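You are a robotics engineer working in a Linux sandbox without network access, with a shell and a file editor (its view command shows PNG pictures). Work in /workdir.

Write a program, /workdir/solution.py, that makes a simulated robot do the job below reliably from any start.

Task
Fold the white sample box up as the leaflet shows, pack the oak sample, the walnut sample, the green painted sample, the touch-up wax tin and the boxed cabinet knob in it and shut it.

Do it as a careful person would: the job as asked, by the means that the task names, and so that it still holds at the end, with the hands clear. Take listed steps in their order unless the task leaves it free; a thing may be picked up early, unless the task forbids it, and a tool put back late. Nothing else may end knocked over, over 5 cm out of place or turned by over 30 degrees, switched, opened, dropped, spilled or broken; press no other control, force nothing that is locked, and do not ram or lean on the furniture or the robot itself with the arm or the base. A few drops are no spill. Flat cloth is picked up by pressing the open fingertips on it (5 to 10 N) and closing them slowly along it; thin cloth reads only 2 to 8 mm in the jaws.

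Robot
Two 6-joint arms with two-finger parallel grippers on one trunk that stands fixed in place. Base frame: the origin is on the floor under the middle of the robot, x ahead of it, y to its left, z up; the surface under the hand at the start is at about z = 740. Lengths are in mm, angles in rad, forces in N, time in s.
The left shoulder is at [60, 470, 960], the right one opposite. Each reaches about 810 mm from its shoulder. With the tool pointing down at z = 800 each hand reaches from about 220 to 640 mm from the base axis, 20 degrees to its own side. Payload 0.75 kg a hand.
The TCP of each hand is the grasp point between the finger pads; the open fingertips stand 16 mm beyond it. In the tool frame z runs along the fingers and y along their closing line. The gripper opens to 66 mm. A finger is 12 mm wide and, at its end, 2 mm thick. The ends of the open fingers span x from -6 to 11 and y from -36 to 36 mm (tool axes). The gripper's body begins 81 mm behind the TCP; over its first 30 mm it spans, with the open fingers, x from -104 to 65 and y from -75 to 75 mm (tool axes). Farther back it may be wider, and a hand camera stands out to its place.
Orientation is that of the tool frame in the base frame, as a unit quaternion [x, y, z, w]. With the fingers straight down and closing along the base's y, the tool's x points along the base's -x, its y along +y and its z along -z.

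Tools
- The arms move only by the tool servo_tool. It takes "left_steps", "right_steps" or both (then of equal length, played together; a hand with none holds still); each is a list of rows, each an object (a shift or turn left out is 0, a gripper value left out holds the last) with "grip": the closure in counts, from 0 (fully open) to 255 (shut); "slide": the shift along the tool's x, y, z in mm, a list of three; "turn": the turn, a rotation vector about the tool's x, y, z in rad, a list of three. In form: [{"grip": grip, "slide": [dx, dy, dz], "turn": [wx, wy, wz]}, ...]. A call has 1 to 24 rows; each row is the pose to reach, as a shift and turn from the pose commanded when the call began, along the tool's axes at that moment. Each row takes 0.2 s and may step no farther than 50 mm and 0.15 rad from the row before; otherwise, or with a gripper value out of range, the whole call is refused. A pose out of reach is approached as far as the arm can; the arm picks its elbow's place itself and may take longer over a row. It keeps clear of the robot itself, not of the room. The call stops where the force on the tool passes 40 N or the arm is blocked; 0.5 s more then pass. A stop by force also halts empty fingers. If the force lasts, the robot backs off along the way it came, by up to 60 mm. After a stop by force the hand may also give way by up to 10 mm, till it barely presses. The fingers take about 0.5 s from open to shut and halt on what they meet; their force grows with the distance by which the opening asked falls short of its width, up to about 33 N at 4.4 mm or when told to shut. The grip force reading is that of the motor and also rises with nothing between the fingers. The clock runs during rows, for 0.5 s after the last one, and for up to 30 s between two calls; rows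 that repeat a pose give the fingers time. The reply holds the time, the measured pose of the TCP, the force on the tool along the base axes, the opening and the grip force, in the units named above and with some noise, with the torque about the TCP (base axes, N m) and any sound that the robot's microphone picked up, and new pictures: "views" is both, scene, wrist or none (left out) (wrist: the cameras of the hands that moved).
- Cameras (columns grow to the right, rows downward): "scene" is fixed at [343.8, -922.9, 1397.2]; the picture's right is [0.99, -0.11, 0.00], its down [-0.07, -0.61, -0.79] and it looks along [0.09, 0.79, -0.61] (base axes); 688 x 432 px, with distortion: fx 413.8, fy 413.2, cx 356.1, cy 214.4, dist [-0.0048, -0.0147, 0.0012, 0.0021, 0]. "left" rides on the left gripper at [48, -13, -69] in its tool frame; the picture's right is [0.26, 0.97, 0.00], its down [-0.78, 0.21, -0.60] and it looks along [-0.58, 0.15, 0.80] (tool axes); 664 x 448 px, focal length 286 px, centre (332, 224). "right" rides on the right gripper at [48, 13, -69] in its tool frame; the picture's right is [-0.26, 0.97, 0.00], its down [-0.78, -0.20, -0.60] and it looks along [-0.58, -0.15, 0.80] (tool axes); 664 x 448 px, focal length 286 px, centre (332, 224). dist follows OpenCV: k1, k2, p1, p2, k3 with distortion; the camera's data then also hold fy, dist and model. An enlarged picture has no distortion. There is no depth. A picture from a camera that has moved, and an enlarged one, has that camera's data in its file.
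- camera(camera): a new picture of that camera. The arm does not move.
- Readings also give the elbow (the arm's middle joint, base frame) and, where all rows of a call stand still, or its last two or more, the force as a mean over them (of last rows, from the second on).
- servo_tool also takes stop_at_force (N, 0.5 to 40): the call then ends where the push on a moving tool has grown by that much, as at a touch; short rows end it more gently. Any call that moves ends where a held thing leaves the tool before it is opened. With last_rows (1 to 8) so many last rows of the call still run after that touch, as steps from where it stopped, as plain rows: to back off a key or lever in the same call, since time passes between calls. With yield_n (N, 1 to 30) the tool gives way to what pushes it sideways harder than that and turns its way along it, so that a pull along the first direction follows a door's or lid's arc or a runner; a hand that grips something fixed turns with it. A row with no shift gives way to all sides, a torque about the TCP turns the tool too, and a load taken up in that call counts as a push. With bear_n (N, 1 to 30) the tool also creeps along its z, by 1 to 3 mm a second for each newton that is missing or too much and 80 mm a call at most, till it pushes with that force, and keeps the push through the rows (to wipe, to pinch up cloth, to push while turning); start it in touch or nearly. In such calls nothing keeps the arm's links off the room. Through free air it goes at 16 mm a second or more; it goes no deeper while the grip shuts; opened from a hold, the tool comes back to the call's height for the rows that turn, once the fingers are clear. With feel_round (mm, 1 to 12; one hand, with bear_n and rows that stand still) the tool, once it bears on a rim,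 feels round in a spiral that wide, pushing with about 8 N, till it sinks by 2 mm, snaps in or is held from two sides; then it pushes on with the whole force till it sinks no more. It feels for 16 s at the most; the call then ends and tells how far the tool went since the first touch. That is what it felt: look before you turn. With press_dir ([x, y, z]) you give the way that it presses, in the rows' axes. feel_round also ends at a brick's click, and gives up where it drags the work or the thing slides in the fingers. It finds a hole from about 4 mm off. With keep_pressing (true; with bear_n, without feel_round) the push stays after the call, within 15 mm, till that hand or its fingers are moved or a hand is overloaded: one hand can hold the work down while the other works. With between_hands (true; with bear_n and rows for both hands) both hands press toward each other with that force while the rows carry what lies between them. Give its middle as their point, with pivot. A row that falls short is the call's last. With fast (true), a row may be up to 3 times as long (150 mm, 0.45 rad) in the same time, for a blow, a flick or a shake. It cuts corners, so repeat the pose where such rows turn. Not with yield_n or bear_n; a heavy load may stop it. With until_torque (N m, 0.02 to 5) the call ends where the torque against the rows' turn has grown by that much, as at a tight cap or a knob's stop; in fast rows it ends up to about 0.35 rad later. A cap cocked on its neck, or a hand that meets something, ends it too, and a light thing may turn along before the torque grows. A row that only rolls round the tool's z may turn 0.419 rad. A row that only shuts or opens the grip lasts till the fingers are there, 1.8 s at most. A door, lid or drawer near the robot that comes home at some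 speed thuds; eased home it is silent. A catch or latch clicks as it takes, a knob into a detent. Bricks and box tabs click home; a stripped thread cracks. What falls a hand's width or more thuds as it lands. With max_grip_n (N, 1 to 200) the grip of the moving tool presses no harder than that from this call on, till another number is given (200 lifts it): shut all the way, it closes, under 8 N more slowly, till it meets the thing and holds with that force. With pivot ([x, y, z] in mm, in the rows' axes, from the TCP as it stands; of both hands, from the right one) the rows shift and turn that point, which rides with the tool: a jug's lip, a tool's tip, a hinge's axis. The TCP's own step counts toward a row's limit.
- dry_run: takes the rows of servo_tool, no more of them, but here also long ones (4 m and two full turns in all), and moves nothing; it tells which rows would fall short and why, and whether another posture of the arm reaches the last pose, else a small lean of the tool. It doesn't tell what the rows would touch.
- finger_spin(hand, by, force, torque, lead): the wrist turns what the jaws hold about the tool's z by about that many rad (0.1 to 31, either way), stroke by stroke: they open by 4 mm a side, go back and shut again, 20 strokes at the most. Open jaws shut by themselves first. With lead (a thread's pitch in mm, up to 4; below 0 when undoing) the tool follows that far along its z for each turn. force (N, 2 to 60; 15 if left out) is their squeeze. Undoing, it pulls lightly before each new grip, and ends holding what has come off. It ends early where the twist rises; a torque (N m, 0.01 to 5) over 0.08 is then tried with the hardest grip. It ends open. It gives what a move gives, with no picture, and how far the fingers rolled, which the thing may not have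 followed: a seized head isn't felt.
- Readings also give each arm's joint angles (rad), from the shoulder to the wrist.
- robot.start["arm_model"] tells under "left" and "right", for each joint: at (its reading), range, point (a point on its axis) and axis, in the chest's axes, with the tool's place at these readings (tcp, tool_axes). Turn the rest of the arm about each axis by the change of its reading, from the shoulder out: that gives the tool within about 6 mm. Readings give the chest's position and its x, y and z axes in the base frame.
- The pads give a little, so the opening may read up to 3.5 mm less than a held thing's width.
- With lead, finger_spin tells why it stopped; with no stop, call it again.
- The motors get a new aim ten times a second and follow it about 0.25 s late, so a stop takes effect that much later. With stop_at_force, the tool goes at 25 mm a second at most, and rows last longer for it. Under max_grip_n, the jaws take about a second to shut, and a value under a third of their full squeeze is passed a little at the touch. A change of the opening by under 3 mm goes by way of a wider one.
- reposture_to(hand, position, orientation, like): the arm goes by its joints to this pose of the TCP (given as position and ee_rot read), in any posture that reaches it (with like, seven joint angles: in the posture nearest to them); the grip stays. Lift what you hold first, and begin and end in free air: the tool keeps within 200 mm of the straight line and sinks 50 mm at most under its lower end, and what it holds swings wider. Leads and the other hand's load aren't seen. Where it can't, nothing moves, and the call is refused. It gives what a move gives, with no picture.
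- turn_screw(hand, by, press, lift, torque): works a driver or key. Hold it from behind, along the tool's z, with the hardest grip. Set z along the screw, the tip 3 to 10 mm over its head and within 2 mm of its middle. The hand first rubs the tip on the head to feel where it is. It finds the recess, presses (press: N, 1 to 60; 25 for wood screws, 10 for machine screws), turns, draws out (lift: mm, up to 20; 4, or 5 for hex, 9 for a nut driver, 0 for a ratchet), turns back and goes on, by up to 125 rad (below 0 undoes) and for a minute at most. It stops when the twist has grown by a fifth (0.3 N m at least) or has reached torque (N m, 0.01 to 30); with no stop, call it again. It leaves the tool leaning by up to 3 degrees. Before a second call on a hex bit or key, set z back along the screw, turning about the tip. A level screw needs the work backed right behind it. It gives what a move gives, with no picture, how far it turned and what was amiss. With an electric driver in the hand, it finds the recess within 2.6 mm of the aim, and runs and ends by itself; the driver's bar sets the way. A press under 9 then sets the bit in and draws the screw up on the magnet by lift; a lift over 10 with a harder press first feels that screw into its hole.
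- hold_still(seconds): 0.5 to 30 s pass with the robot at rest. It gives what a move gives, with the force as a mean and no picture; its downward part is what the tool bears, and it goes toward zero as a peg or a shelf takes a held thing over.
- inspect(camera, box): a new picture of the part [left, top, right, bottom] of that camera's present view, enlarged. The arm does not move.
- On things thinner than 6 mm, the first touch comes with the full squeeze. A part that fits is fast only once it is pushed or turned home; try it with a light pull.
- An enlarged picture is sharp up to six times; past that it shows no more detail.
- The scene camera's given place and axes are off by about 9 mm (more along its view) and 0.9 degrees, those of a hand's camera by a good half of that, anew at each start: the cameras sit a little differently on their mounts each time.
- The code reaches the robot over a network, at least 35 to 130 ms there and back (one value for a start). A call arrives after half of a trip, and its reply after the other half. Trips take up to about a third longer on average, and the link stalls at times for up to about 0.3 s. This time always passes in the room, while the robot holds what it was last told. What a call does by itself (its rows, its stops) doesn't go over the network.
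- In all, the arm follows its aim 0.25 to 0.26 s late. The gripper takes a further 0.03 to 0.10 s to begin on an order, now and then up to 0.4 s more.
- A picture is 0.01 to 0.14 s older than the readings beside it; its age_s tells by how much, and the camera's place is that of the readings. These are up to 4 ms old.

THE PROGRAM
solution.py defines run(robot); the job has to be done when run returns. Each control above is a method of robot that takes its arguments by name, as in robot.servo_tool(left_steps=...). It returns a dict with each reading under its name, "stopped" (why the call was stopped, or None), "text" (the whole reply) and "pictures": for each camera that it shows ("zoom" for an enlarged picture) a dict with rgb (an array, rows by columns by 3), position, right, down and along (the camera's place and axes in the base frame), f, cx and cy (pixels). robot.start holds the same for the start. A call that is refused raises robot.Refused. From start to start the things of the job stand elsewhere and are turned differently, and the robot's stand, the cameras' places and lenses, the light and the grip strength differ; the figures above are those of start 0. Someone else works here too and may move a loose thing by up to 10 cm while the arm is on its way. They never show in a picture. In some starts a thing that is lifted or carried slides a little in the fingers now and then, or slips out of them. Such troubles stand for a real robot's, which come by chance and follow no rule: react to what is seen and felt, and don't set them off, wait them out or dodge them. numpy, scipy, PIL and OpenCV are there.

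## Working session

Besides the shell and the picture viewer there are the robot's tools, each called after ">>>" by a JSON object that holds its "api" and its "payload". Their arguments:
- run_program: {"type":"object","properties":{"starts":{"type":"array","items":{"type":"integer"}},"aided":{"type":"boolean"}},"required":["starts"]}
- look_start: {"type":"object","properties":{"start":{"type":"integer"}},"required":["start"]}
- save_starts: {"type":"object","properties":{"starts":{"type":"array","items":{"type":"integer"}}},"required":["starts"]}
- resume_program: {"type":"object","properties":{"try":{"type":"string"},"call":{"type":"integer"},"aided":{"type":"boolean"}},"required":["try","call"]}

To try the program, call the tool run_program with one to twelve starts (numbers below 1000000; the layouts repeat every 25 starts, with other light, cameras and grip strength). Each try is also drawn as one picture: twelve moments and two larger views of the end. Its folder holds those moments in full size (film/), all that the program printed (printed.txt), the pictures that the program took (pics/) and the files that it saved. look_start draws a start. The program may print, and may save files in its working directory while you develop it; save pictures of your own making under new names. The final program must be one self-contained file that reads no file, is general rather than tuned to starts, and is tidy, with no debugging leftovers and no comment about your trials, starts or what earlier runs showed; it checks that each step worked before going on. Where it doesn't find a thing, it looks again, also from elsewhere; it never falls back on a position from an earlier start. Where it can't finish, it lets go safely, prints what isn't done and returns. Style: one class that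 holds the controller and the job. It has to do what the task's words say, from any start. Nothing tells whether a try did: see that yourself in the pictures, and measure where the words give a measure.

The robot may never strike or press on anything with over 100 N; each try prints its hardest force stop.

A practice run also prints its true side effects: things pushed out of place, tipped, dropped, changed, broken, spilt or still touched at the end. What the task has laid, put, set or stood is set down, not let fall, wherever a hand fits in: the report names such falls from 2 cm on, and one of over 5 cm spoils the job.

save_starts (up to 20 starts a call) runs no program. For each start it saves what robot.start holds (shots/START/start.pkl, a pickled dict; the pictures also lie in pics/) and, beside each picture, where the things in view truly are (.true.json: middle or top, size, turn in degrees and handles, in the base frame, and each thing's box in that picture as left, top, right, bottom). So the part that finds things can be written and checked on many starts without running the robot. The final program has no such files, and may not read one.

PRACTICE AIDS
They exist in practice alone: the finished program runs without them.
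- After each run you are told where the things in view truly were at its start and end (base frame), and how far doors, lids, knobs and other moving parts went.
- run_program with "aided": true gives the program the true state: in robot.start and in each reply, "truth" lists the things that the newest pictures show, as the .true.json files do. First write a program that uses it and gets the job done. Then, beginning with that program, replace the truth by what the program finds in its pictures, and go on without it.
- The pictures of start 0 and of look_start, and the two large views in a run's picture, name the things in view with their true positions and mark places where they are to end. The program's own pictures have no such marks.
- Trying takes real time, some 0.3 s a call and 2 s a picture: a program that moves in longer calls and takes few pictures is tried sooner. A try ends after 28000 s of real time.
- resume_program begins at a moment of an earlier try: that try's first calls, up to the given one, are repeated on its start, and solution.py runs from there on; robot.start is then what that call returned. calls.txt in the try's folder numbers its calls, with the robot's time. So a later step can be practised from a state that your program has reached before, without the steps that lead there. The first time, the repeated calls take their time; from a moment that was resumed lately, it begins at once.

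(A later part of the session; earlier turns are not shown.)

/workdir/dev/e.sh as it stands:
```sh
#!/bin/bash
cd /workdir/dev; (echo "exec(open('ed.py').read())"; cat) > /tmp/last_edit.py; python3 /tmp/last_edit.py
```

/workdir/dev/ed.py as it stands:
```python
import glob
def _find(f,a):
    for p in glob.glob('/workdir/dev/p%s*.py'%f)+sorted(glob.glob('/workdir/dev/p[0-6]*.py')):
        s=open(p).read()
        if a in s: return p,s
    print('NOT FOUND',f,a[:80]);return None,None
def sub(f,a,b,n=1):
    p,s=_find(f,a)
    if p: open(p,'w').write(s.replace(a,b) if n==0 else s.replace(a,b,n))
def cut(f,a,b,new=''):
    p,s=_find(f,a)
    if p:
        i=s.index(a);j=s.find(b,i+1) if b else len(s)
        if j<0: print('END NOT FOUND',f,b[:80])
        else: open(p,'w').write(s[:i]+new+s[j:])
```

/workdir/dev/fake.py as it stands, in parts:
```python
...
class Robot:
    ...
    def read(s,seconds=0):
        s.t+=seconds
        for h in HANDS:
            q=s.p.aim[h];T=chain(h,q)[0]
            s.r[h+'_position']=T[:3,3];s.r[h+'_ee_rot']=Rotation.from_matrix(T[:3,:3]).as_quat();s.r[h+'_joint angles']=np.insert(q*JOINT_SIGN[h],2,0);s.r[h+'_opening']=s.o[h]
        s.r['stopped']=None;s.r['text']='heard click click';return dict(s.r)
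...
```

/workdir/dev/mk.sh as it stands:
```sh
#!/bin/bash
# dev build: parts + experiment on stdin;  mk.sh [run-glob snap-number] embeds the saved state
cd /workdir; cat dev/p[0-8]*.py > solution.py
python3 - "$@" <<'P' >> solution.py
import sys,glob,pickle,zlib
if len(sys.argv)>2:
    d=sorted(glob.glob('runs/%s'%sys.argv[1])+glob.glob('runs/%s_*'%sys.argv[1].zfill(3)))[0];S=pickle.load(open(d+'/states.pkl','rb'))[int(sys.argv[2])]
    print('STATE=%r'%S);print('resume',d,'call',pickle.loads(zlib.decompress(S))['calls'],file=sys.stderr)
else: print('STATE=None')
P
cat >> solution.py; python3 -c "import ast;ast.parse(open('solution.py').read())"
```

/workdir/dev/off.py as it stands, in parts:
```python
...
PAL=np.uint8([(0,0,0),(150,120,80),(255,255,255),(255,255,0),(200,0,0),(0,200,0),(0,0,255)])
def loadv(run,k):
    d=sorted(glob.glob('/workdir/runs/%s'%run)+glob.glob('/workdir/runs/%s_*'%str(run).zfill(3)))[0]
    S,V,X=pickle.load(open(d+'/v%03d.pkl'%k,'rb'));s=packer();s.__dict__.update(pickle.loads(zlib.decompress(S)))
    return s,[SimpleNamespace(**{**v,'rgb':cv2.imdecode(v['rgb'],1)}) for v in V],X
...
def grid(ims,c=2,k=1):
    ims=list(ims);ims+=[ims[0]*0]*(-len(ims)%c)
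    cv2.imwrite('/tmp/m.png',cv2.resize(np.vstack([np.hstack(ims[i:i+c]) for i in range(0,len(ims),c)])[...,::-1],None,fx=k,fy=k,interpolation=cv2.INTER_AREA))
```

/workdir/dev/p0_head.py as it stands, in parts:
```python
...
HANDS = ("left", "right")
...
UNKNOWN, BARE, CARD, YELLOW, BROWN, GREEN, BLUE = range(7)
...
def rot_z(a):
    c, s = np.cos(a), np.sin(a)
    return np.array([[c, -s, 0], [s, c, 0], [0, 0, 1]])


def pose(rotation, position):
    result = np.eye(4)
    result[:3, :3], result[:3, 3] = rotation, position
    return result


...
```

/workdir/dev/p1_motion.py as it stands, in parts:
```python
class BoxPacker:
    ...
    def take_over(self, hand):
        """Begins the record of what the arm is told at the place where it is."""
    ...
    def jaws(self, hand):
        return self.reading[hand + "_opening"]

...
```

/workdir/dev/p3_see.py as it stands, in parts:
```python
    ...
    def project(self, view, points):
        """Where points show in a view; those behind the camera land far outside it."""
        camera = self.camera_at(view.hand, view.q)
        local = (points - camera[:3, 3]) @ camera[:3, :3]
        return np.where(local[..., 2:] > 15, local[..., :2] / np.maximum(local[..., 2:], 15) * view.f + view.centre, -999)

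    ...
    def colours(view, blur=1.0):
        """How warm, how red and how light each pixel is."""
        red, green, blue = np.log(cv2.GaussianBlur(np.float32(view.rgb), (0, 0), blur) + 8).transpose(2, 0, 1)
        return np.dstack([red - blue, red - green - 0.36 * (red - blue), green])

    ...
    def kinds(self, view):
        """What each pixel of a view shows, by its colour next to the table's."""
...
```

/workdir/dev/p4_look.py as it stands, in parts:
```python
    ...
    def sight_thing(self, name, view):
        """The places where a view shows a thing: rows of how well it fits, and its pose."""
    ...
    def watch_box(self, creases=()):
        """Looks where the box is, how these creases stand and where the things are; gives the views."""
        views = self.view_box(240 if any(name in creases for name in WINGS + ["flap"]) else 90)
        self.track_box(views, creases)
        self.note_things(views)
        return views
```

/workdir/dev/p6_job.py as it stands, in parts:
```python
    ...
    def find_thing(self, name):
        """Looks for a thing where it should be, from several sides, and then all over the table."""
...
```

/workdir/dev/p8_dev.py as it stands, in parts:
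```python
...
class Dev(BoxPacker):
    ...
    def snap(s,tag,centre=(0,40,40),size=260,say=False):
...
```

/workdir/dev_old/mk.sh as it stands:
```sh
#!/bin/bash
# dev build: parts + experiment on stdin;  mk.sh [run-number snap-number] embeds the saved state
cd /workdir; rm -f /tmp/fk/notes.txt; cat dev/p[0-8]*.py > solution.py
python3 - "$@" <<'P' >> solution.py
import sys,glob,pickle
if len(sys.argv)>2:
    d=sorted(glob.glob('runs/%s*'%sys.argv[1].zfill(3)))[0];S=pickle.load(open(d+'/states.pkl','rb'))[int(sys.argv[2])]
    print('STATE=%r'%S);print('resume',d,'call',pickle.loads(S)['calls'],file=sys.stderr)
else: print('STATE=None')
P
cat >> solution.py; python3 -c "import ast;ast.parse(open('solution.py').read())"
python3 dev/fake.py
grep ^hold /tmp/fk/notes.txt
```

>>> {"api": "run_program", "payload": {"starts": [73], "aided": true}}

```text
start 73: the program ran to its end; ended at 888 s after 399 calls; force stops 0; side effects: none; picture: runs/103_start73/film.png
truly, at the start (base frame, mm): white sample box middle [402.0, -67.0, 741.0], turned -15.0 degrees; oak sample middle [451.0, -355.0, 749.0], turned -28.0 degrees; white sample box inside top [402.0, -65.0, 743.0], turned -15.0 degrees; walnut sample middle [632.0, -285.0, 749.0], turned 12.0 degrees; green painted sample middle [722.0, -419.0, 749.0], turned 42.0 degrees; touch-up wax tin middle [500.0, 347.0, 750.0], turned -82.0 degrees; boxed cabinet knob middle [564.0, 459.0, 752.0], turned 111.0 degrees; white sample box left back ear middle [298.0, 82.0, 741.0], turned to 0.0 degrees (shut 90.0, open 0.0); white sample box left lid wing middle [338.0, 195.0, 741.0], turned to 0.0 degrees (shut 90.0, open 0.0); white sample box back wall middle [432.0, 48.0, 741.0], turned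 to -0.0 degrees (shut 90.0, open 0.0); white sample box lid middle [462.0, 158.0, 741.0], turned to 0.0 degrees (shut 90.0, open 0.0); white sample box left side middle [267.0, -31.0, 741.0], turned to 0.0 degrees (shut 90.0, open 0.0); white sample box lid flap middle [490.0, 264.0, 741.0], turned to 0.0 degrees (shut 90.0, open 0.0); white sample box right lid wing middle [587.0, 129.0, 741.0], turned to 0.0 degrees (shut 90.0, open 0.0); white sample box right back ear middle [566.0, 11.0, 741.0], turned to 0.0 degrees (shut 90.0, open 0.0); white sample box left front ear middle [237.0, -145.0, 741.0], turned to -0.0 degrees (shut 90.0, open 0.0)
truly, at the end (base frame, mm): white sample box middle [396.0, -40.0, 741.0], turned -1.0 degrees; white sample box wall top middle [395.0, -129.0, 797.0], turned to 82.9 degrees (shut 90.0, open 0.0); white sample box left front ear middle [313.0, -128.0, 769.0], turned to 89.6 degrees (shut 90.0, open 0.0); white sample box front wall middle [395.0, -132.0, 769.0], turned to 89.5 degrees (shut 90.0, open 0.0); white sample box inner wall middle [395.0, -125.0, 770.0], turned to 96.3 degrees (shut 90.0, open 0.0); white sample box lid middle [396.0, -33.0, 794.0], turned to 93.9 degrees (shut 90.0, open 0.0); white sample box left back ear middle [315.0, 49.0, 769.0], turned to 89.6 degrees (shut 90.0, open 0.0); white sample box back wall middle [397.0, 53.0, 769.0], turned to 87.8 degrees (shut 90.0, open 0.0); white sample box left side middle [284.0, -39.0, 769.0], turned to 89.5 degrees (shut 90.0, open 0.0); white sample box left lid wing middle [291.0, -35.0, 772.0], turned to 95.6 degrees (shut 90.0, open 0.0); white sample box right side middle [507.0, -41.0, 769.0], turned to 89.9 degrees (shut 90.0, open 0.0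)
truly, parts that move: white sample box left back ear turns from 90 (shut) to 0 (open) degrees: 0 at the start, -66.3 to 165.8 on the way, 89.6 at the end; white sample box left lid wing turns from 90 (shut) to 0 (open) degrees: 0 at the start, 0 to 164.4 on the way, 95.6 at the end; white sample box back wall turns from 90 (shut) to 0 (open) degrees: -0 at the start, -0.1 to 87.8 on the way, 87.8 at the end; white sample box lid turns from 90 (shut) to 0 (open) degrees: 0 at the start, -1.2 to 93.9 on the way, 93.9 at the end; white sample box left side turns from 90 (shut) to 0 (open) degrees: 0 at the start, 0 to 157.3 on the way, 89.5 at the end; white sample box lid flap turns from 90 (shut) to 0 (open) degrees: 0 at the start, 0 to 107.9 on the way, 85.9 at the end; white sample box right lid wing turns from 90 (shut) to 0 (open) degrees: 0 at the start, 0 to 172 on the way, 100.7 at the end; white sample box right back ear turns from 90 (shut) to 0 (open) degrees: 0 at the start, -78.1 to 164.5 on the way, 89.5 at the end
The box is folded up, packed and shut.
```

```bash
cd /workdir; awk '$2>625 && $2<700' runs/102_start73/calls.txt | tr '\n' ';' | sed 's/ s servo_tool//g'; echo; grep -n -E '>|!!|STOP|carry|held' runs/103_start73/notes.txt | tail -42 | cut -c1-170
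```

```text
263 627.0;264 629.3;265 630.7;266 632.9;267 633.7;268 636.8;269 637.5;270 639.6;271 642.5;272 643.3;273 644.7;274 648.7;275 649.5;276 651.0;277 652.4;278 654.8;279 655.6;280 656.8;281 657.6;282 660.8;283 661.5;284 663.0;285 665.7;286 667.9;287 669.1;288 670.1;289 671.2;290 673.6;291 674.4;292 677.1;293 677.9;294 680.0;295 680.7;296 683.8;297 684.5;298 688.0;299 688.8;300 692.7;301 693.4;302 695.2;303 696.0;304 697.4;305 698.1;306 699.9;
1:t0 > finding the blank #1
3:t68 > folding the near side #2
4:t68 >> setting the touch-up wax tin aside #2
6:t84   carry touc (0, 0, 0) [554.8 343.8] [468. 448.]
7:t86   v5 carry touc 554 344 err [2.8 4.1 0. ]
8:t92   v7 held touc iou 0.94 15695 jaws 49.6 tilt 0 dz 8 h 40
16:t161 > folding the far side #4
28:t240 !! not done
29:t240 > folding the far side #6
32:t264 > folding the near back ear #8
35:t287 > folding the far back ear #10
41:t327 > folding the far front ear #12
44:t355 > folding the near front ear #14
47:t392 > folding the front wall #16
53:t475 > folding the near wing #18
62:t540 > folding the far wing #20
66:t585 > folding the lid's flap #22
70:t629 > packing the things #24
74:t647 >> packing the touch-up wax tin #24
76:t653   carry touc (0, 0, 0) [467.1 447.9] [353.7   6.1]
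77:t656   v50 carry touc 467 447 err [3.5 2.6 0. ]
78:t662   v52 held touc iou 0.98 15737 jaws 49.6 tilt 0 dz 8 h 90
80:t673 >> packing the oak sample #24
82:t679   carry oak  (0, 0, 0) [ 453.9 -353.1] [458.1 -65.3]
83:t682   v55 carry oak  454 -352 err [ 3.3  2.6 -0.5]
84:t688   v57 held oak  iou 0.98 49937 jaws 44.9 tilt 0 dz 9 h 89
86:t701 >> packing the boxed cabinet knob #24
88:t707   carry boxe (10, 0, 0) [565.4 463.2] [425.7   4.5]
89:t711   v60 carry boxe 566 463 err [ 2.   3.7 -0.4]
90:t716   v62 held boxe iou 1.00 35949 jaws 42.9 tilt 1 dz 9 h 89
92:t730 >> packing the walnut sample #24
94:t737   carry waln (10, 0, 0) [ 634.2 -281.9] [400.1 -65.6]
95:t739   v65 carry waln 634 -282 err [1.6 3.3 0.8]
96:t746   v67 held waln iou 0.99 47687 jaws 44.9 tilt 0 dz 8 h 86
98:t759 >> packing the green painted sample #24
100:t763   carry gree (30, 180, 0) [ 725.  -416.1] [342.1 -66. ]
101:t769   v70 carry gree 724 -418 err [1.6 1.3 0.5]
102:t775   v72 held gree iou 0.99 48318 jaws 44.9 tilt 1 dz 3 h 86
108:t799 > shutting the lid #25
```

```bash
cd /workdir/dev; ./mk.sh 103 24 <<'E'
def run(robot):
    Dev.snaps=False;s=Dev(robot);s.robot.calls=289
    for h in HANDS: s.take_over(h);s.opening[h]=s.jaws(h)
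    s.snap('x');s.watch_box()
    try: s.find_thing('touch-up wax tin')
    except Unfinished as e: print(e)
    s.snap('y')
E
```

```text
resume runs/103_start73 call 267
```

>>> {"api": "resume_program", "payload": {"try": "102_start73", "call": 289, "aided": true}}

```text
start 73: the program ran to its end; ended at 713 s after 20 calls; force stops 0; side effects: touch-up wax tin was let fall 4 cm into its place; picture: runs/104_start73/film.png
truly, at the start (base frame, mm): white sample box middle [402.0, -67.0, 741.0], turned -15.0 degrees; oak sample middle [451.0, -355.0, 749.0], turned -28.0 degrees; white sample box inside top [402.0, -65.0, 743.0], turned -15.0 degrees; walnut sample middle [632.0, -285.0, 749.0], turned 12.0 degrees; green painted sample middle [722.0, -419.0, 749.0], turned 42.0 degrees; touch-up wax tin middle [500.0, 347.0, 750.0], turned -82.0 degrees; boxed cabinet knob middle [564.0, 459.0, 752.0], turned 111.0 degrees; white sample box left back ear middle [298.0, 82.0, 741.0], turned to 0.0 degrees (shut 90.0, open 0.0); white sample box left lid wing middle [338.0, 195.0, 741.0], turned to 0.0 degrees (shut 90.0, open 0.0); white sample box back wall middle [432.0, 48.0, 741.0], turned to -0.0 degrees (shut 90.0, open 0.0); white sample box lid middle [462.0, 158.0, 741.0], turned to 0.0 degrees (shut 90.0, open 0.0); white sample box left side middle [267.0, -31.0, 741.0], turned to 0.0 degrees (shut 90.0, open 0.0); white sample box lid flap middle [490.0, 264.0, 741.0], turned to 0.0 degrees (shut 90.0, open 0.0); white sample box right lid wing middle [587.0, 129.0, 741.0], turned to 0.0 degrees (shut 90.0, open 0.0); white sample box right back ear middle [566.0, 11.0, 741.0], turned to 0.0 degrees (shut 90.0,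 open 0.0); white sample box left front ear middle [237.0, -145.0, 741.0], turned to -0.0 degrees (shut 90.0, open 0.0)
truly, at the end (base frame, mm): white sample box middle [395.0, -38.0, 741.0], turned 0.0 degrees; oak sample middle [451.0, -355.0, 749.0], turned -28.0 degrees; white sample box inside top [395.0, -36.0, 743.0], turned 0.0 degrees; walnut sample middle [632.0, -285.0, 749.0], turned 12.0 degrees; green painted sample middle [722.0, -419.0, 749.0], turned 42.0 degrees; touch-up wax tin middle [507.0, 463.0, 750.0], turned -37.0 degrees; boxed cabinet knob middle [564.0, 459.0, 752.0], turned 111.0 degrees; white sample box left lid wing middle [290.0, 198.0, 763.0], turned to 95.7 degrees (shut 90.0, open 0.0); white sample box wall top middle [396.0, -127.0, 797.0], turned to 81.0 degrees (shut 90.0, open 0.0); white sample box left back ear middle [313.0, 47.0, 769.0], turned to 94.5 degrees (shut 90.0, open 0.0); white sample box front wall middle [396.0, -130.0, 769.0], turned to 89.6 degrees (shut 90.0, open 0.0); white sample box inner wall middle [396.0, -123.0, 771.0], turned to 98.2 degrees (shut 90.0, open 0.0); white sample box left side middle [284.0, -39.0, 769.0], turned to 90.0 degrees (shut 90.0, open 0.0); white sample box lid flap middle [394.0, 292.0, 762.0], turned to 61.6 degrees (shut 90.0, open 0.0); white sample box lid middle [395.0, 195.0, 741.0], turned to 0.0 degrees (shut 90.0, open 0.0); white sample box back wall middle [395.0, 81.0, 741.0], turned to -0.0 degrees (shut 90.0, open 0.0)
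truly, parts that move: white sample box left back ear turns from 90 (shut) to 0 (open) degrees: 0 at the start, -71.3 to 166.8 on the way, 94.5 at the end; white sample box left lid wing turns from 90 (shut) to 0 (open) degrees: 0 at the start, 0 to 163.8 on the way, 95.7 at the end; white sample box back wall turns from 90 (shut) to 0 (open) degrees: -0 at the start, -0.1 to 0.4 on the way, -0 at the end; white sample box lid turns from 90 (shut) to 0 (open) degrees: 0 at the start, -0.3 to 0.1 on the way, 0 at the end; white sample box left side turns from 90 (shut) to 0 (open) degrees: 0 at the start, 0 to 158.9 on the way, 90 at the end; white sample box lid flap turns from 90 (shut) to 0 (open) degrees: 0 at the start, 0 to 108.9 on the way, 61.6 at the end; white sample box right lid wing turns from 90 (shut) to 0 (open) degrees: 0 at the start, 0 to 172 on the way, 101.1 at the end; white sample box right back ear turns from 90 (shut) to 0 (open) degrees: 0 at the start, -52.1 to 160.3 on the way, 91.1 at the end
the touch-up wax tin is not in sight
```

```bash
cd /workdir; cat runs/104_start73/notes.txt; cat > /tmp/a.py <<'E'
exec(open('/workdir/dev/off.py').read())
s,V,X=loadv(104,7)
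ims=[]
for v in V:
    p=s.project(v,np.array([[510.,466,760]]))[0]
    if 20<p[0]<640 and 20<p[1]<428:
        k=s.kinds(v);c=s.colours(v)-s.table_colour[v.hand];x,y=np.int32(p)
        print(v.hand,p,c[y,x],k[y,x],v.clear[y,x],'card',np.median(c[k==CARD],axis=0))
        for im in (v.rgb,PAL[k]): ims.append(cv2.resize(cv2.getRectSubPix(im,(110,110),(int(x),int(y))),None,fx=3,fy=3,interpolation=0))
grid(ims,4)
E
python3 /tmp/a.py
```

```text
t675   v47 LOST box 454 -80 3.3 err 58.4 -41.2 3.1 ag 3/143
t675   v47 watch box 398 -38 0.0 err 2.3 0.6 -0.2 ag 106/138
t675   v47 watch waln 638 -284 err [ 6.2  0.7 19.6]
t688   v48 find_ 
t690   v49 find_ 
t694   v50 find_ boxe 573 472 err [  9.1  13.  -26.4]
t698   v51 find_ 
t698   v52 find_ 
t713   v53 find_ Traceback (most recent call last):
  File "/tmp/a.py", line 2, in <module>
    s,V,X=loadv(104,7)
          ~~~~~^^^^^^^
  File "<string>", line 14, in loadv
FileNotFoundError: [Errno 2] No such file or directory: '/workdir/runs/104_start73/v007.pkl'
```

View /tmp/m.png

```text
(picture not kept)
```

```bash
cd /workdir; sed -i 's/loadv(104,7)/loadv(104,53)/' /tmp/a.py; python3 /tmp/a.py
```

```text
left [336.46 192.72] [-0.33 -0.02 -0.01] 2 1 card [-0.39 -0.01  0.27]
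left [297.63 171.55] [-0.34 -0.02 -0.08] 2 1 card [-0.39 -0.    0.32]
right [328.39 151.98] [-0.34 -0.01 -0.08] 2 1 card [-0.39 -0.01  0.25]
left [357.89 159.44] [-0.33 -0.02 -0.02] 2 1 card [-0.38 -0.01  0.4 ]
left [486.07 196.45] [-0.33 -0.02 -0.14] 2 1 card [-0.39 -0.01  0.36]
right [541.42 348.54] [-0.36 -0.   -0.97] 0 0 card [-0.39 -0.01  0.31]
left [304.87 217.03] [-0.33 -0.02  0.03] 2 1 card [-0.38 -0.01  0.31]
left [325.27 151.32] [-0.36 -0.01  0.05] 2 1 card [-0.39 -0.01  0.3 ]
left [450.06 147.48] [-0.35 -0.01 -0.18] 2 1 card [-0.39 -0.01  0.25]
left [622.45  69.73] [-0.33 -0.01 -0.05] 2 1 card [-0.39 -0.01  0.38]
right [462.78 340.38] [-0.35 -0.01 -0.04] 2 1 card [-0.4  -0.01  0.44]
```

View /tmp/m.png

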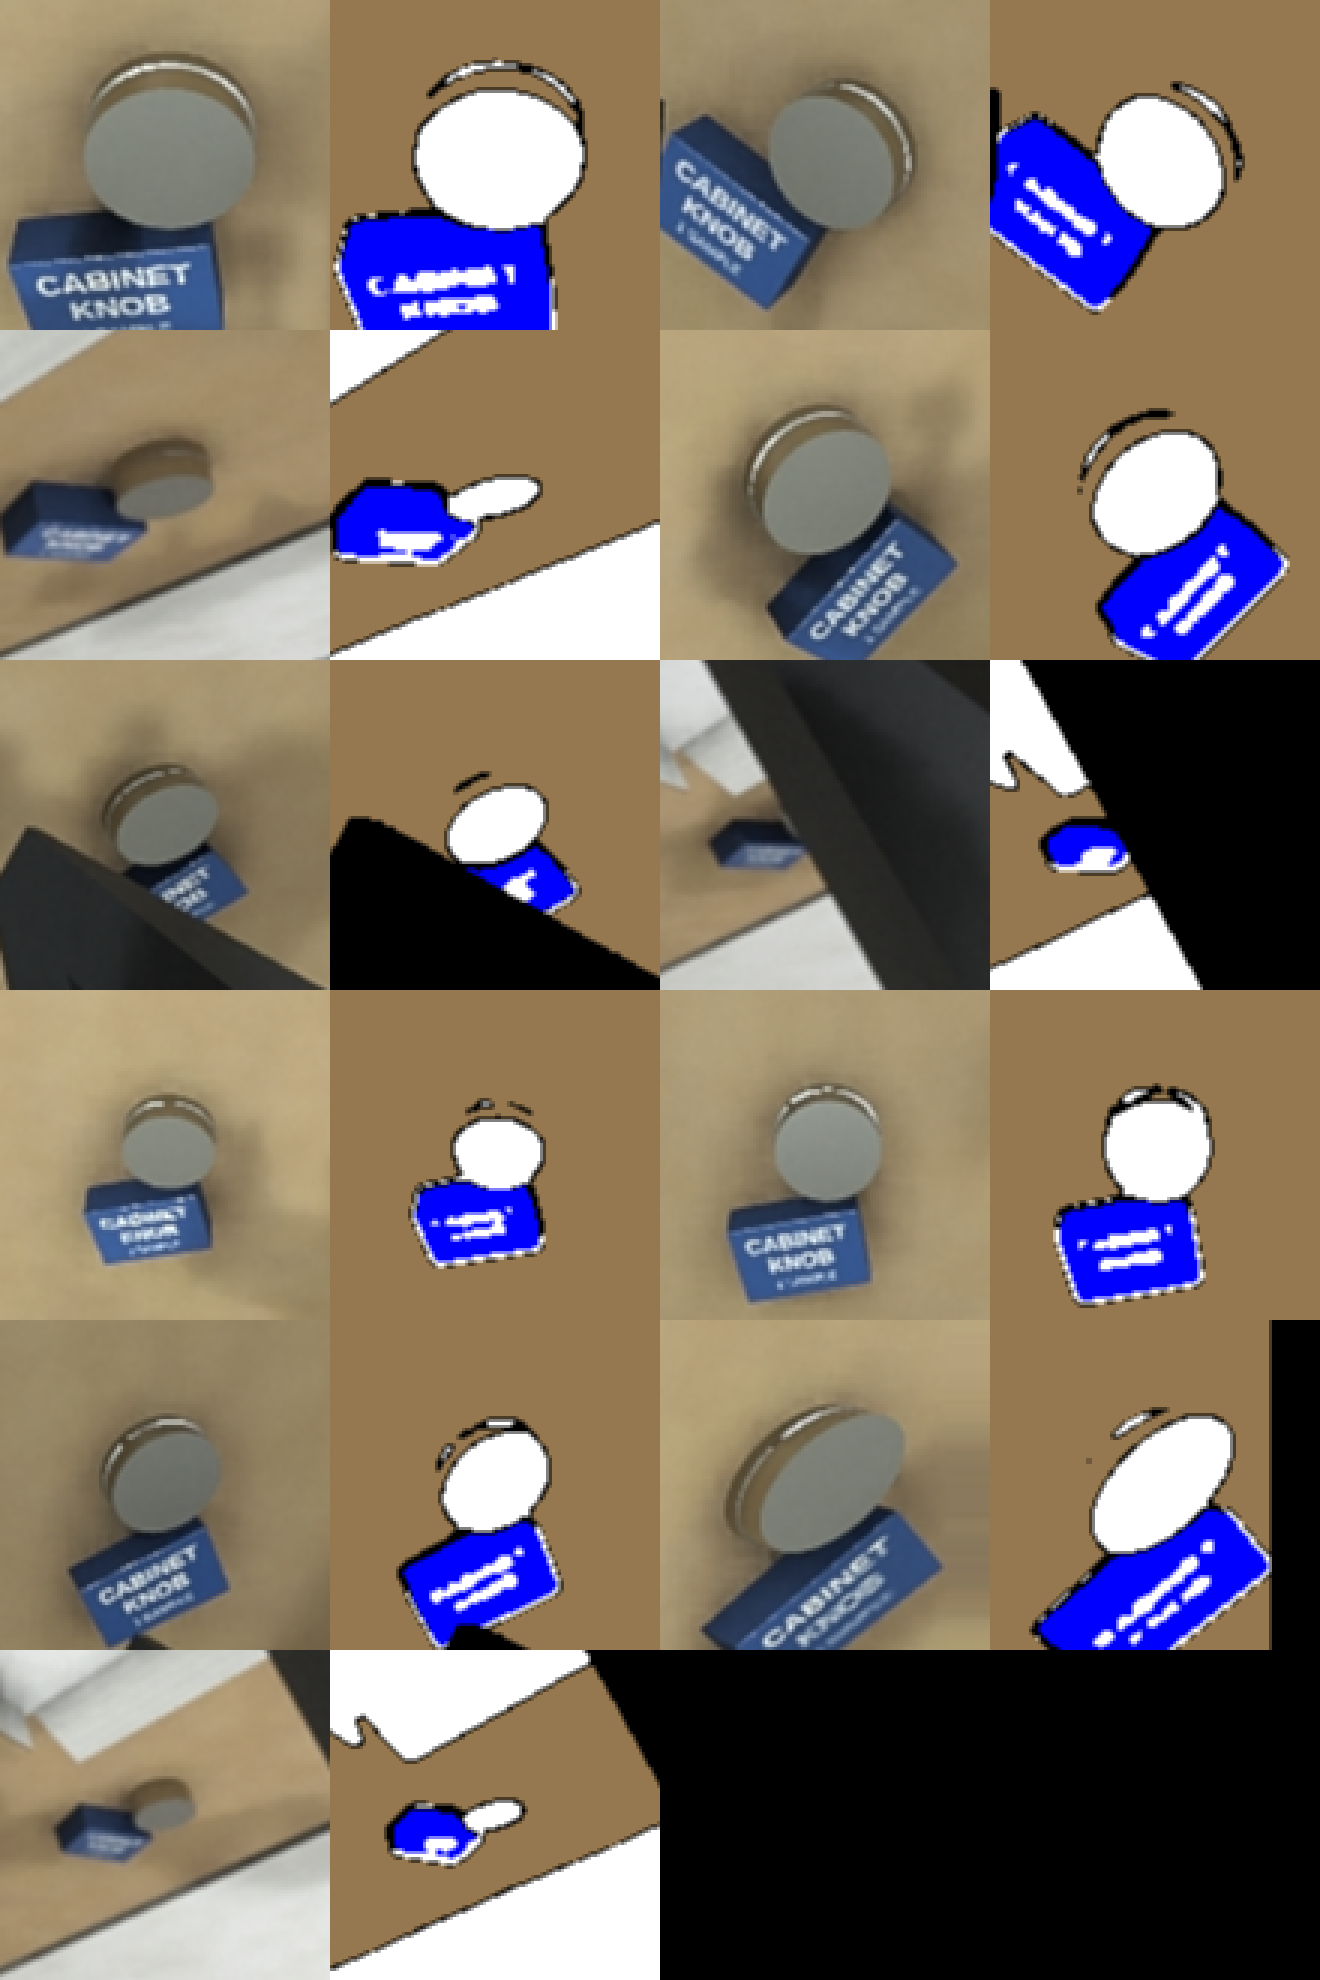

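```bash
cd /workdir/dev; ./e.sh <<'E'
sub('0','''def cell_of(points):''','''def ovals(patches):
    """The outlines of those patches in a mask that are ellipses."""
    for contour in cv2.findContours(patches, cv2.RETR_LIST, cv2.CHAIN_APPROX_NONE)[0]:
        if cv2.contourArea(contour, oriented=True) < -200:
            middle, axes, angle = cv2.fitEllipse(contour)
            radii = np.linalg.norm((contour[:, 0] - middle) @ rot_z(np.radians(angle))[:2, :2] / axes, axis=1)
            if np.std(radii) < 0.018:
                yield cv2.convexHull(contour)[:, 0]


def cell_of(points):''')
sub('3','''    def from_above(self, view):''','''    def plain_grey(self, view):
        """The pixels of a view that are grey or white and lie on no edge."""
        spread = cv2.morphologyEx(self.colours(view), cv2.MORPH_GRADIENT, np.ones((3, 3))).max(axis=2)
        return cv2.morphologyEx(np.uint8((self.kinds(view) == CARD) & (spread < 0.08)), cv2.MORPH_OPEN, np.ones((5, 5)))

    def from_above(self, view):''')
sub('4','''        """The places where a view shows a thing: rows of how well it fits, and its pose."""
        (kind, *_, height), eye''','''        """The places where a view shows a thing: rows of how well it fits, and its pose.
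        The tin is also known by its bare base, should it lie upside down."""
        (kind, length, width, height), eye''')
sub('4','''        for pixels in outlines(patches):''','''        for pixels in [*outlines(patches), *(ovals(self.plain_grey(view)) if length == width else ())]:''')
E
cat > /tmp/b.py <<'E'
exec(open('/workdir/dev/off.py').read())
import multiprocessing as mp
N='touch-up wax tin'
s,V,X=loadv(104,53)
for v in V: print([(round(q,2),p[:2,3]) for q,p in s.sight_thing(N,v)])
outlines=lambda p:[]
def f(fn):
    d,k=fn.split('/')[-2:];s,V,X=loadv(d,int(k[1:4]));o=[]
    if s.table is None: return 0,o
    for i,v in enumerate(V):
        o+=[(d,k,i,round(q,2),p[:2,3].round()) for q,p in s.sight_thing(N,v) if q>0.3]
    return len(V),o
cv2.setNumThreads(1)
with mp.Pool(os.cpu_count()) as P: R=P.map(f,sorted(glob.glob('/workdir/runs/101_*/v*.pkl')+glob.glob('/workdir/runs/093_*/v*.pkl')))
print(sum(r[0] for r in R));o=[x for r in R for x in r[1]];print(len(o));[print(x) for x in sorted(o,key=lambda x:-x[3])[:25]]
E
time python3 /tmp/b.py
```

```text
[(np.float64(0.91), array([508.06, 466.36]))]
[(np.float64(0.95), array([508.17, 466.13]))]
[]
[(np.float64(0.96), array([509.28, 465.94]))]
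[(np.float64(0.32), array([ 629.42, -270.79])), (np.float64(0.9), array([509.63, 466.96]))]
[(np.float64(0.3), array([ 619.22, -276.14]))]
[(np.float64(0.89), array([508.6 , 466.42]))]
[(np.float64(0.4), array([ 626.19, -284.12]))]
[(np.float64(0.97), array([507.65, 466.51]))]
[(np.float64(0.33), array([ 646.46, -281.96]))]
[(np.float64(0.96), array([508.66, 466.46]))]
[(np.float64(0.45), array([ 626.22, -282.38]))]
[(np.float64(0.37), array([ 633.51, -270.12])), (np.float64(0.94), array([510.72, 467.83]))]
[(np.float64(0.39), array([ 625.27, -280.53]))]
2809
1
('093_start52', 'v016.pkl', 0, np.float64(0.43), array([ 675., -158.]))
real	1m7.891s
user	2m4.348s
sys	0m5.827s
```

```bash
cd /workdir/dev; ./mk.sh 103 24 <<'E'
def run(robot):
    Dev.snaps=False;s=Dev(robot);s.robot.calls=289;s.limit=5
    for h in HANDS: s.take_over(h);s.opening[h]=s.jaws(h)
    s.snap('x');s.watch_box();s.run()
E
```

```text
resume runs/103_start73 call 267
```

>>> {"api": "resume_program", "payload": {"try": "102_start73", "call": 289, "aided": true}}

```text
start 73: the program ran to its end; ended at 983 s after 162 calls; force stops 0; side effects: none; picture: runs/105_start73/film.png
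truly, at the start (base frame, mm): white sample box middle [402.0, -67.0, 741.0], turned -15.0 degrees; oak sample middle [451.0, -355.0, 749.0], turned -28.0 degrees; white sample box inside top [402.0, -65.0, 743.0], turned -15.0 degrees; walnut sample middle [632.0, -285.0, 749.0], turned 12.0 degrees; green painted sample middle [722.0, -419.0, 749.0], turned 42.0 degrees; touch-up wax tin middle [500.0, 347.0, 750.0], turned -82.0 degrees; boxed cabinet knob middle [564.0, 459.0, 752.0], turned 111.0 degrees; white sample box left back ear middle [298.0, 82.0, 741.0], turned to 0.0 degrees (shut 90.0, open 0.0); white sample box left lid wing middle [338.0, 195.0, 741.0], turned to 0.0 degrees (shut 90.0, open 0.0); white sample box back wall middle [432.0, 48.0, 741.0], turned to -0.0 degrees (shut 90.0, open 0.0); white sample box lid middle [462.0, 158.0, 741.0], turned to 0.0 degrees (shut 90.0, open 0.0); white sample box left side middle [267.0, -31.0, 741.0], turned to 0.0 degrees (shut 90.0, open 0.0); white sample box lid flap middle [490.0, 264.0, 741.0], turned to 0.0 degrees (shut 90.0, open 0.0); white sample box right lid wing middle [587.0, 129.0, 741.0], turned to 0.0 degrees (shut 90.0, open 0.0); white sample box right back ear middle [566.0, 11.0, 741.0], turned to 0.0 degrees (shut 90.0, open 0.0); white sample box left front ear middle [237.0, -145.0, 741.0], turned to -0.0 degrees (shut 90.0, open 0.0)
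truly, at the end (base frame, mm): white sample box middle [394.0, -42.0, 741.0], turned -1.0 degrees; white sample box wall top middle [393.0, -131.0, 797.0], turned to 81.9 degrees (shut 90.0, open 0.0); white sample box left front ear middle [311.0, -130.0, 769.0], turned to 89.6 degrees (shut 90.0, open 0.0); white sample box front wall middle [393.0, -134.0, 769.0], turned to 89.5 degrees (shut 90.0, open 0.0); white sample box inner wall middle [393.0, -127.0, 770.0], turned to 97.3 degrees (shut 90.0, open 0.0); white sample box lid middle [394.0, -36.0, 794.0], turned to 93.6 degrees (shut 90.0, open 0.0); white sample box left back ear middle [313.0, 47.0, 769.0], turned to 89.7 degrees (shut 90.0, open 0.0); white sample box left side middle [282.0, -41.0, 769.0], turned to 89.5 degrees (shut 90.0, open 0.0); white sample box left lid wing middle [289.0, -37.0, 772.0], turned to 95.5 degrees (shut 90.0, open 0.0); white sample box back wall middle [395.0, 50.0, 769.0], turned to 88.1 degrees (shut 90.0, open 0.0); white sample box right side middle [506.0, -44.0, 769.0], turned to 89.5 degrees (shut 90.0, open 0.0)
truly, parts that move: white sample box left back ear turns from 90 (shut) to 0 (open) degrees: 0 at the start, 0 to 95.4 on the way, 89.7 at the end; white sample box left lid wing turns from 90 (shut) to 0 (open) degrees: 0 at the start, 0 to 95.7 on the way, 95.5 at the end; white sample box back wall turns from 90 (shut) to 0 (open) degrees: -0 at the start, -0 to 88.3 on the way, 88.1 at the end; white sample box lid turns from 90 (shut) to 0 (open) degrees: 0 at the start, -1.3 to 93.6 on the way, 93.6 at the end; white sample box left side turns from 90 (shut) to 0 (open) degrees: 0 at the start, 0 to 90 on the way, 89.5 at the end; white sample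 box lid flap turns from 90 (shut) to 0 (open) degrees: 0 at the start, 0 to 89.7 on the way, 86.3 at the end; white sample box right lid wing turns from 90 (shut) to 0 (open) degrees: 0 at the start, 0 to 101.1 on the way, 100.7 at the end; white sample box right back ear turns from 90 (shut) to 0 (open) degrees: 0 at the start, 0 to 91.6 on the way, 89.5 at the end
The box is folded up, packed and shut.
```

```bash
cd /workdir; cut -c1-200 runs/105_start73/notes.txt
```

```text
t675   v47 LOST box 454 -80 3.3 err 58.4 -41.2 3.1 ag 2/143
t675   v47 watch box 398 -37 0.0 err 2.4 0.8 -0.2 ag 105/136
t675   v47 watch waln 638 -284 err [ 6.5  1.4 18.4]
t675 > packing the things #26
t675 >> packing the touch-up wax tin #26
t688   v48 find_ touc 508 467 err [1.1 3.7 0. ]
t690   carry touc (0, 0, 0) [508.1 466.7] [351.7   8.5]
t692   v49 carry 
t694   v50 find_ touc 508 466 err [0.8 3.  0. ]
t702   v52 held touc iou 0.00 0 jaws 49.3 tilt 179 dz 8 h 89
t715   v53 find_ waln 637 -283 err [ 5.2  1.9 19.9]
t718   v54 find_ 
t721   v55 find_ 
t726   v56 find_ touc 353 7 err [4. 1. 0.]
t726 >> packing the oak sample #26
t730   v57 find_ oak  454 -353 err [3.3 2.3 0.8]
t733   carry oak  (0, 0, 0) [ 454.3 -352.7] [455.7 -63.5]
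t738   v58 carry 
t744   v59 find_ oak  454 -353 err [3.  2.4 0.9]
t754   v61 held oak  iou 0.83 44015 jaws 45.2 tilt 0 dz 9 h 89
t768   v62 find_ oak  454 -63 err [ 3.5  2.9 -1.5]
t768 >> packing the boxed cabinet knob #26
t771   v63 find_ boxe 566 464 err [2.  4.6 1.1]
t774   carry boxe (10, 0, 0) [566.  463.6] [423.7   8.5]
t778   v64 carry boxe 566 463 err [ 2.1  4.  -0.2]
t783   v66 held boxe iou 1.00 37109 jaws 42.9 tilt 0 dz 9 h 90
t797   v67 find_ waln 638 -282 err [ 5.5  2.7 14.1]; boxe 427 9 err [ 5.1  0.7 -0.5]
t797 >> packing the walnut sample #26
t800   v68 find_ waln 634 -282 err [2.3 3.3 0.5]
t803   carry waln (10, 0, 0) [ 634.3 -281.7] [397.7 -63.5]
t805   v69 carry waln 634 -282 err [1.9 3.2 0.6]
t812   v71 held waln iou 0.99 46788 jaws 44.9 tilt 0 dz 8 h 86
t823   v72 find_ waln 399 -60 err [ 3.9  4.3 -2.3]
t823 >> packing the green painted sample #26
t827   v73 find_ gree 725 -416 err [ 2.9  3.2 -0.1]
t827   carry gree (30, 180, 0) [ 724.9 -415.8] [339.7 -63.5]
t833   v74 carry gree 724 -418 err [1.8 1.1 0.5]
t839   v76 held gree iou 0.99 48992 jaws 44.9 tilt 1 dz 2 h 87
t854   v77 find_ gree 341 -58 err [3.1 4.9 0. ]
t857   v78 watch box 395 -38 -0.5 err 1.4 0.1 -0.3 ag 122/138
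t857   v78 watch waln 411 -55 err [ 7.7  9.5 -5.3]
t857   v79 pack waln 411 -55 err [ 7.7  9.5 -5.3]; gree 343 -55 err [ 4.9  8.4 -2.8]
t860   v80 find_ oak  466 -63 err [ 3.6  2.9 -1.7]
t865   v81 find_ 
t868   v82 find_ 
t872   v83 find_ 
t877   v84 find_ waln 412 -68 err [ 9.5 -3.7  5.5]
t877   v85 find_ 
t890   v86 find_ touc 401 -54 err [ 52.6 -60.2   0. ]
t890 > shutting the lid #27
t897   v87 confi box 399 -38 -0.3 err 4.5 0.5 -0.1 ag 14/17
t980   v88 shut? box 396 -40 -0.8 err 2.1 2.7 -0.1 LBE94/90 BW88/88 LID93/94 FLAP88/86
t983 END #33 box 396 -40 -0.8 err 2.1 2.7 -0.1 LFE90/90 LBE94/90 FW90/90 WT83/82 IW97/97 BW88/88 LID93/94 LW95/96 FLAP88/86 {'oak ': [68.0, -28.0, 12.0], 'waln': [9.0, -27.0, 12.0], 'gree': [-56.0, -2
```

```bash
cd /workdir; cat > /tmp/a.py <<'E'
exec(open('/workdir/dev/off.py').read())
ims=[]
for k in (49,53,54,55,56,81,82,83,84):
    s,V,X=loadv(105,k);v=V[-1]
    p=s.project(v,np.array([[510.,466,760] if k==49 else [353.,7,763]]))[0]
    x,y=np.int32(p)
    kk=s.kinds(v);c=s.colours(v)-s.table_colour[v.hand]
    print(v.hand,p,c[y,x],kk[y,x],v.clear[y,x],'card',np.median(c[kk==CARD],axis=0))
    g=s.plain_grey(v)
    for im in (v.rgb,np.uint8(PAL[kk]*(0.5+0.5*g[...,None]))): ims.append(cv2.resize(cv2.getRectSubPix(im,(130,130),(int(x),int(y))),None,fx=2,fy=2,interpolation=0))
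grid(ims,6)
E
python3 /tmp/a.py
```

```text
left [326.48 151.17] [-0.34 -0.02 -0.15] 2 1 card [-0.39 -0.    0.36]
left [324.55 150.9 ] [-0.34 -0.02 -0.35] 2 1 card [-0.4  -0.01  0.26]
left [314.09 137.08] [-0.36 -0.02 -0.08] 2 1 card [-0.4  -0.01  0.22]
right [345.34 154.79] [-0.35 -0.02  0.06] 2 1 card [-0.4  -0.01  0.33]
left [329.03 141.63] [-0.35 -0.02 -0.1 ] 2 1 card [-0.39 -0.01  0.28]
left [321.57 148.51] [-0.34 -0.02 -0.41] 2 1 card [-0.4  -0.01  0.17]
left [314.42 137.14] [-0.36 -0.02 -0.12] 2 1 card [-0.39 -0.01  0.2 ]
right [348.53 155.29] [-0.35 -0.02  0.1 ] 2 1 card [-0.4  -0.01  0.32]
left [329.74 143.44] [-0.35 -0.02 -0.1 ] 2 1 card [-0.39 -0.01  0.27]
```

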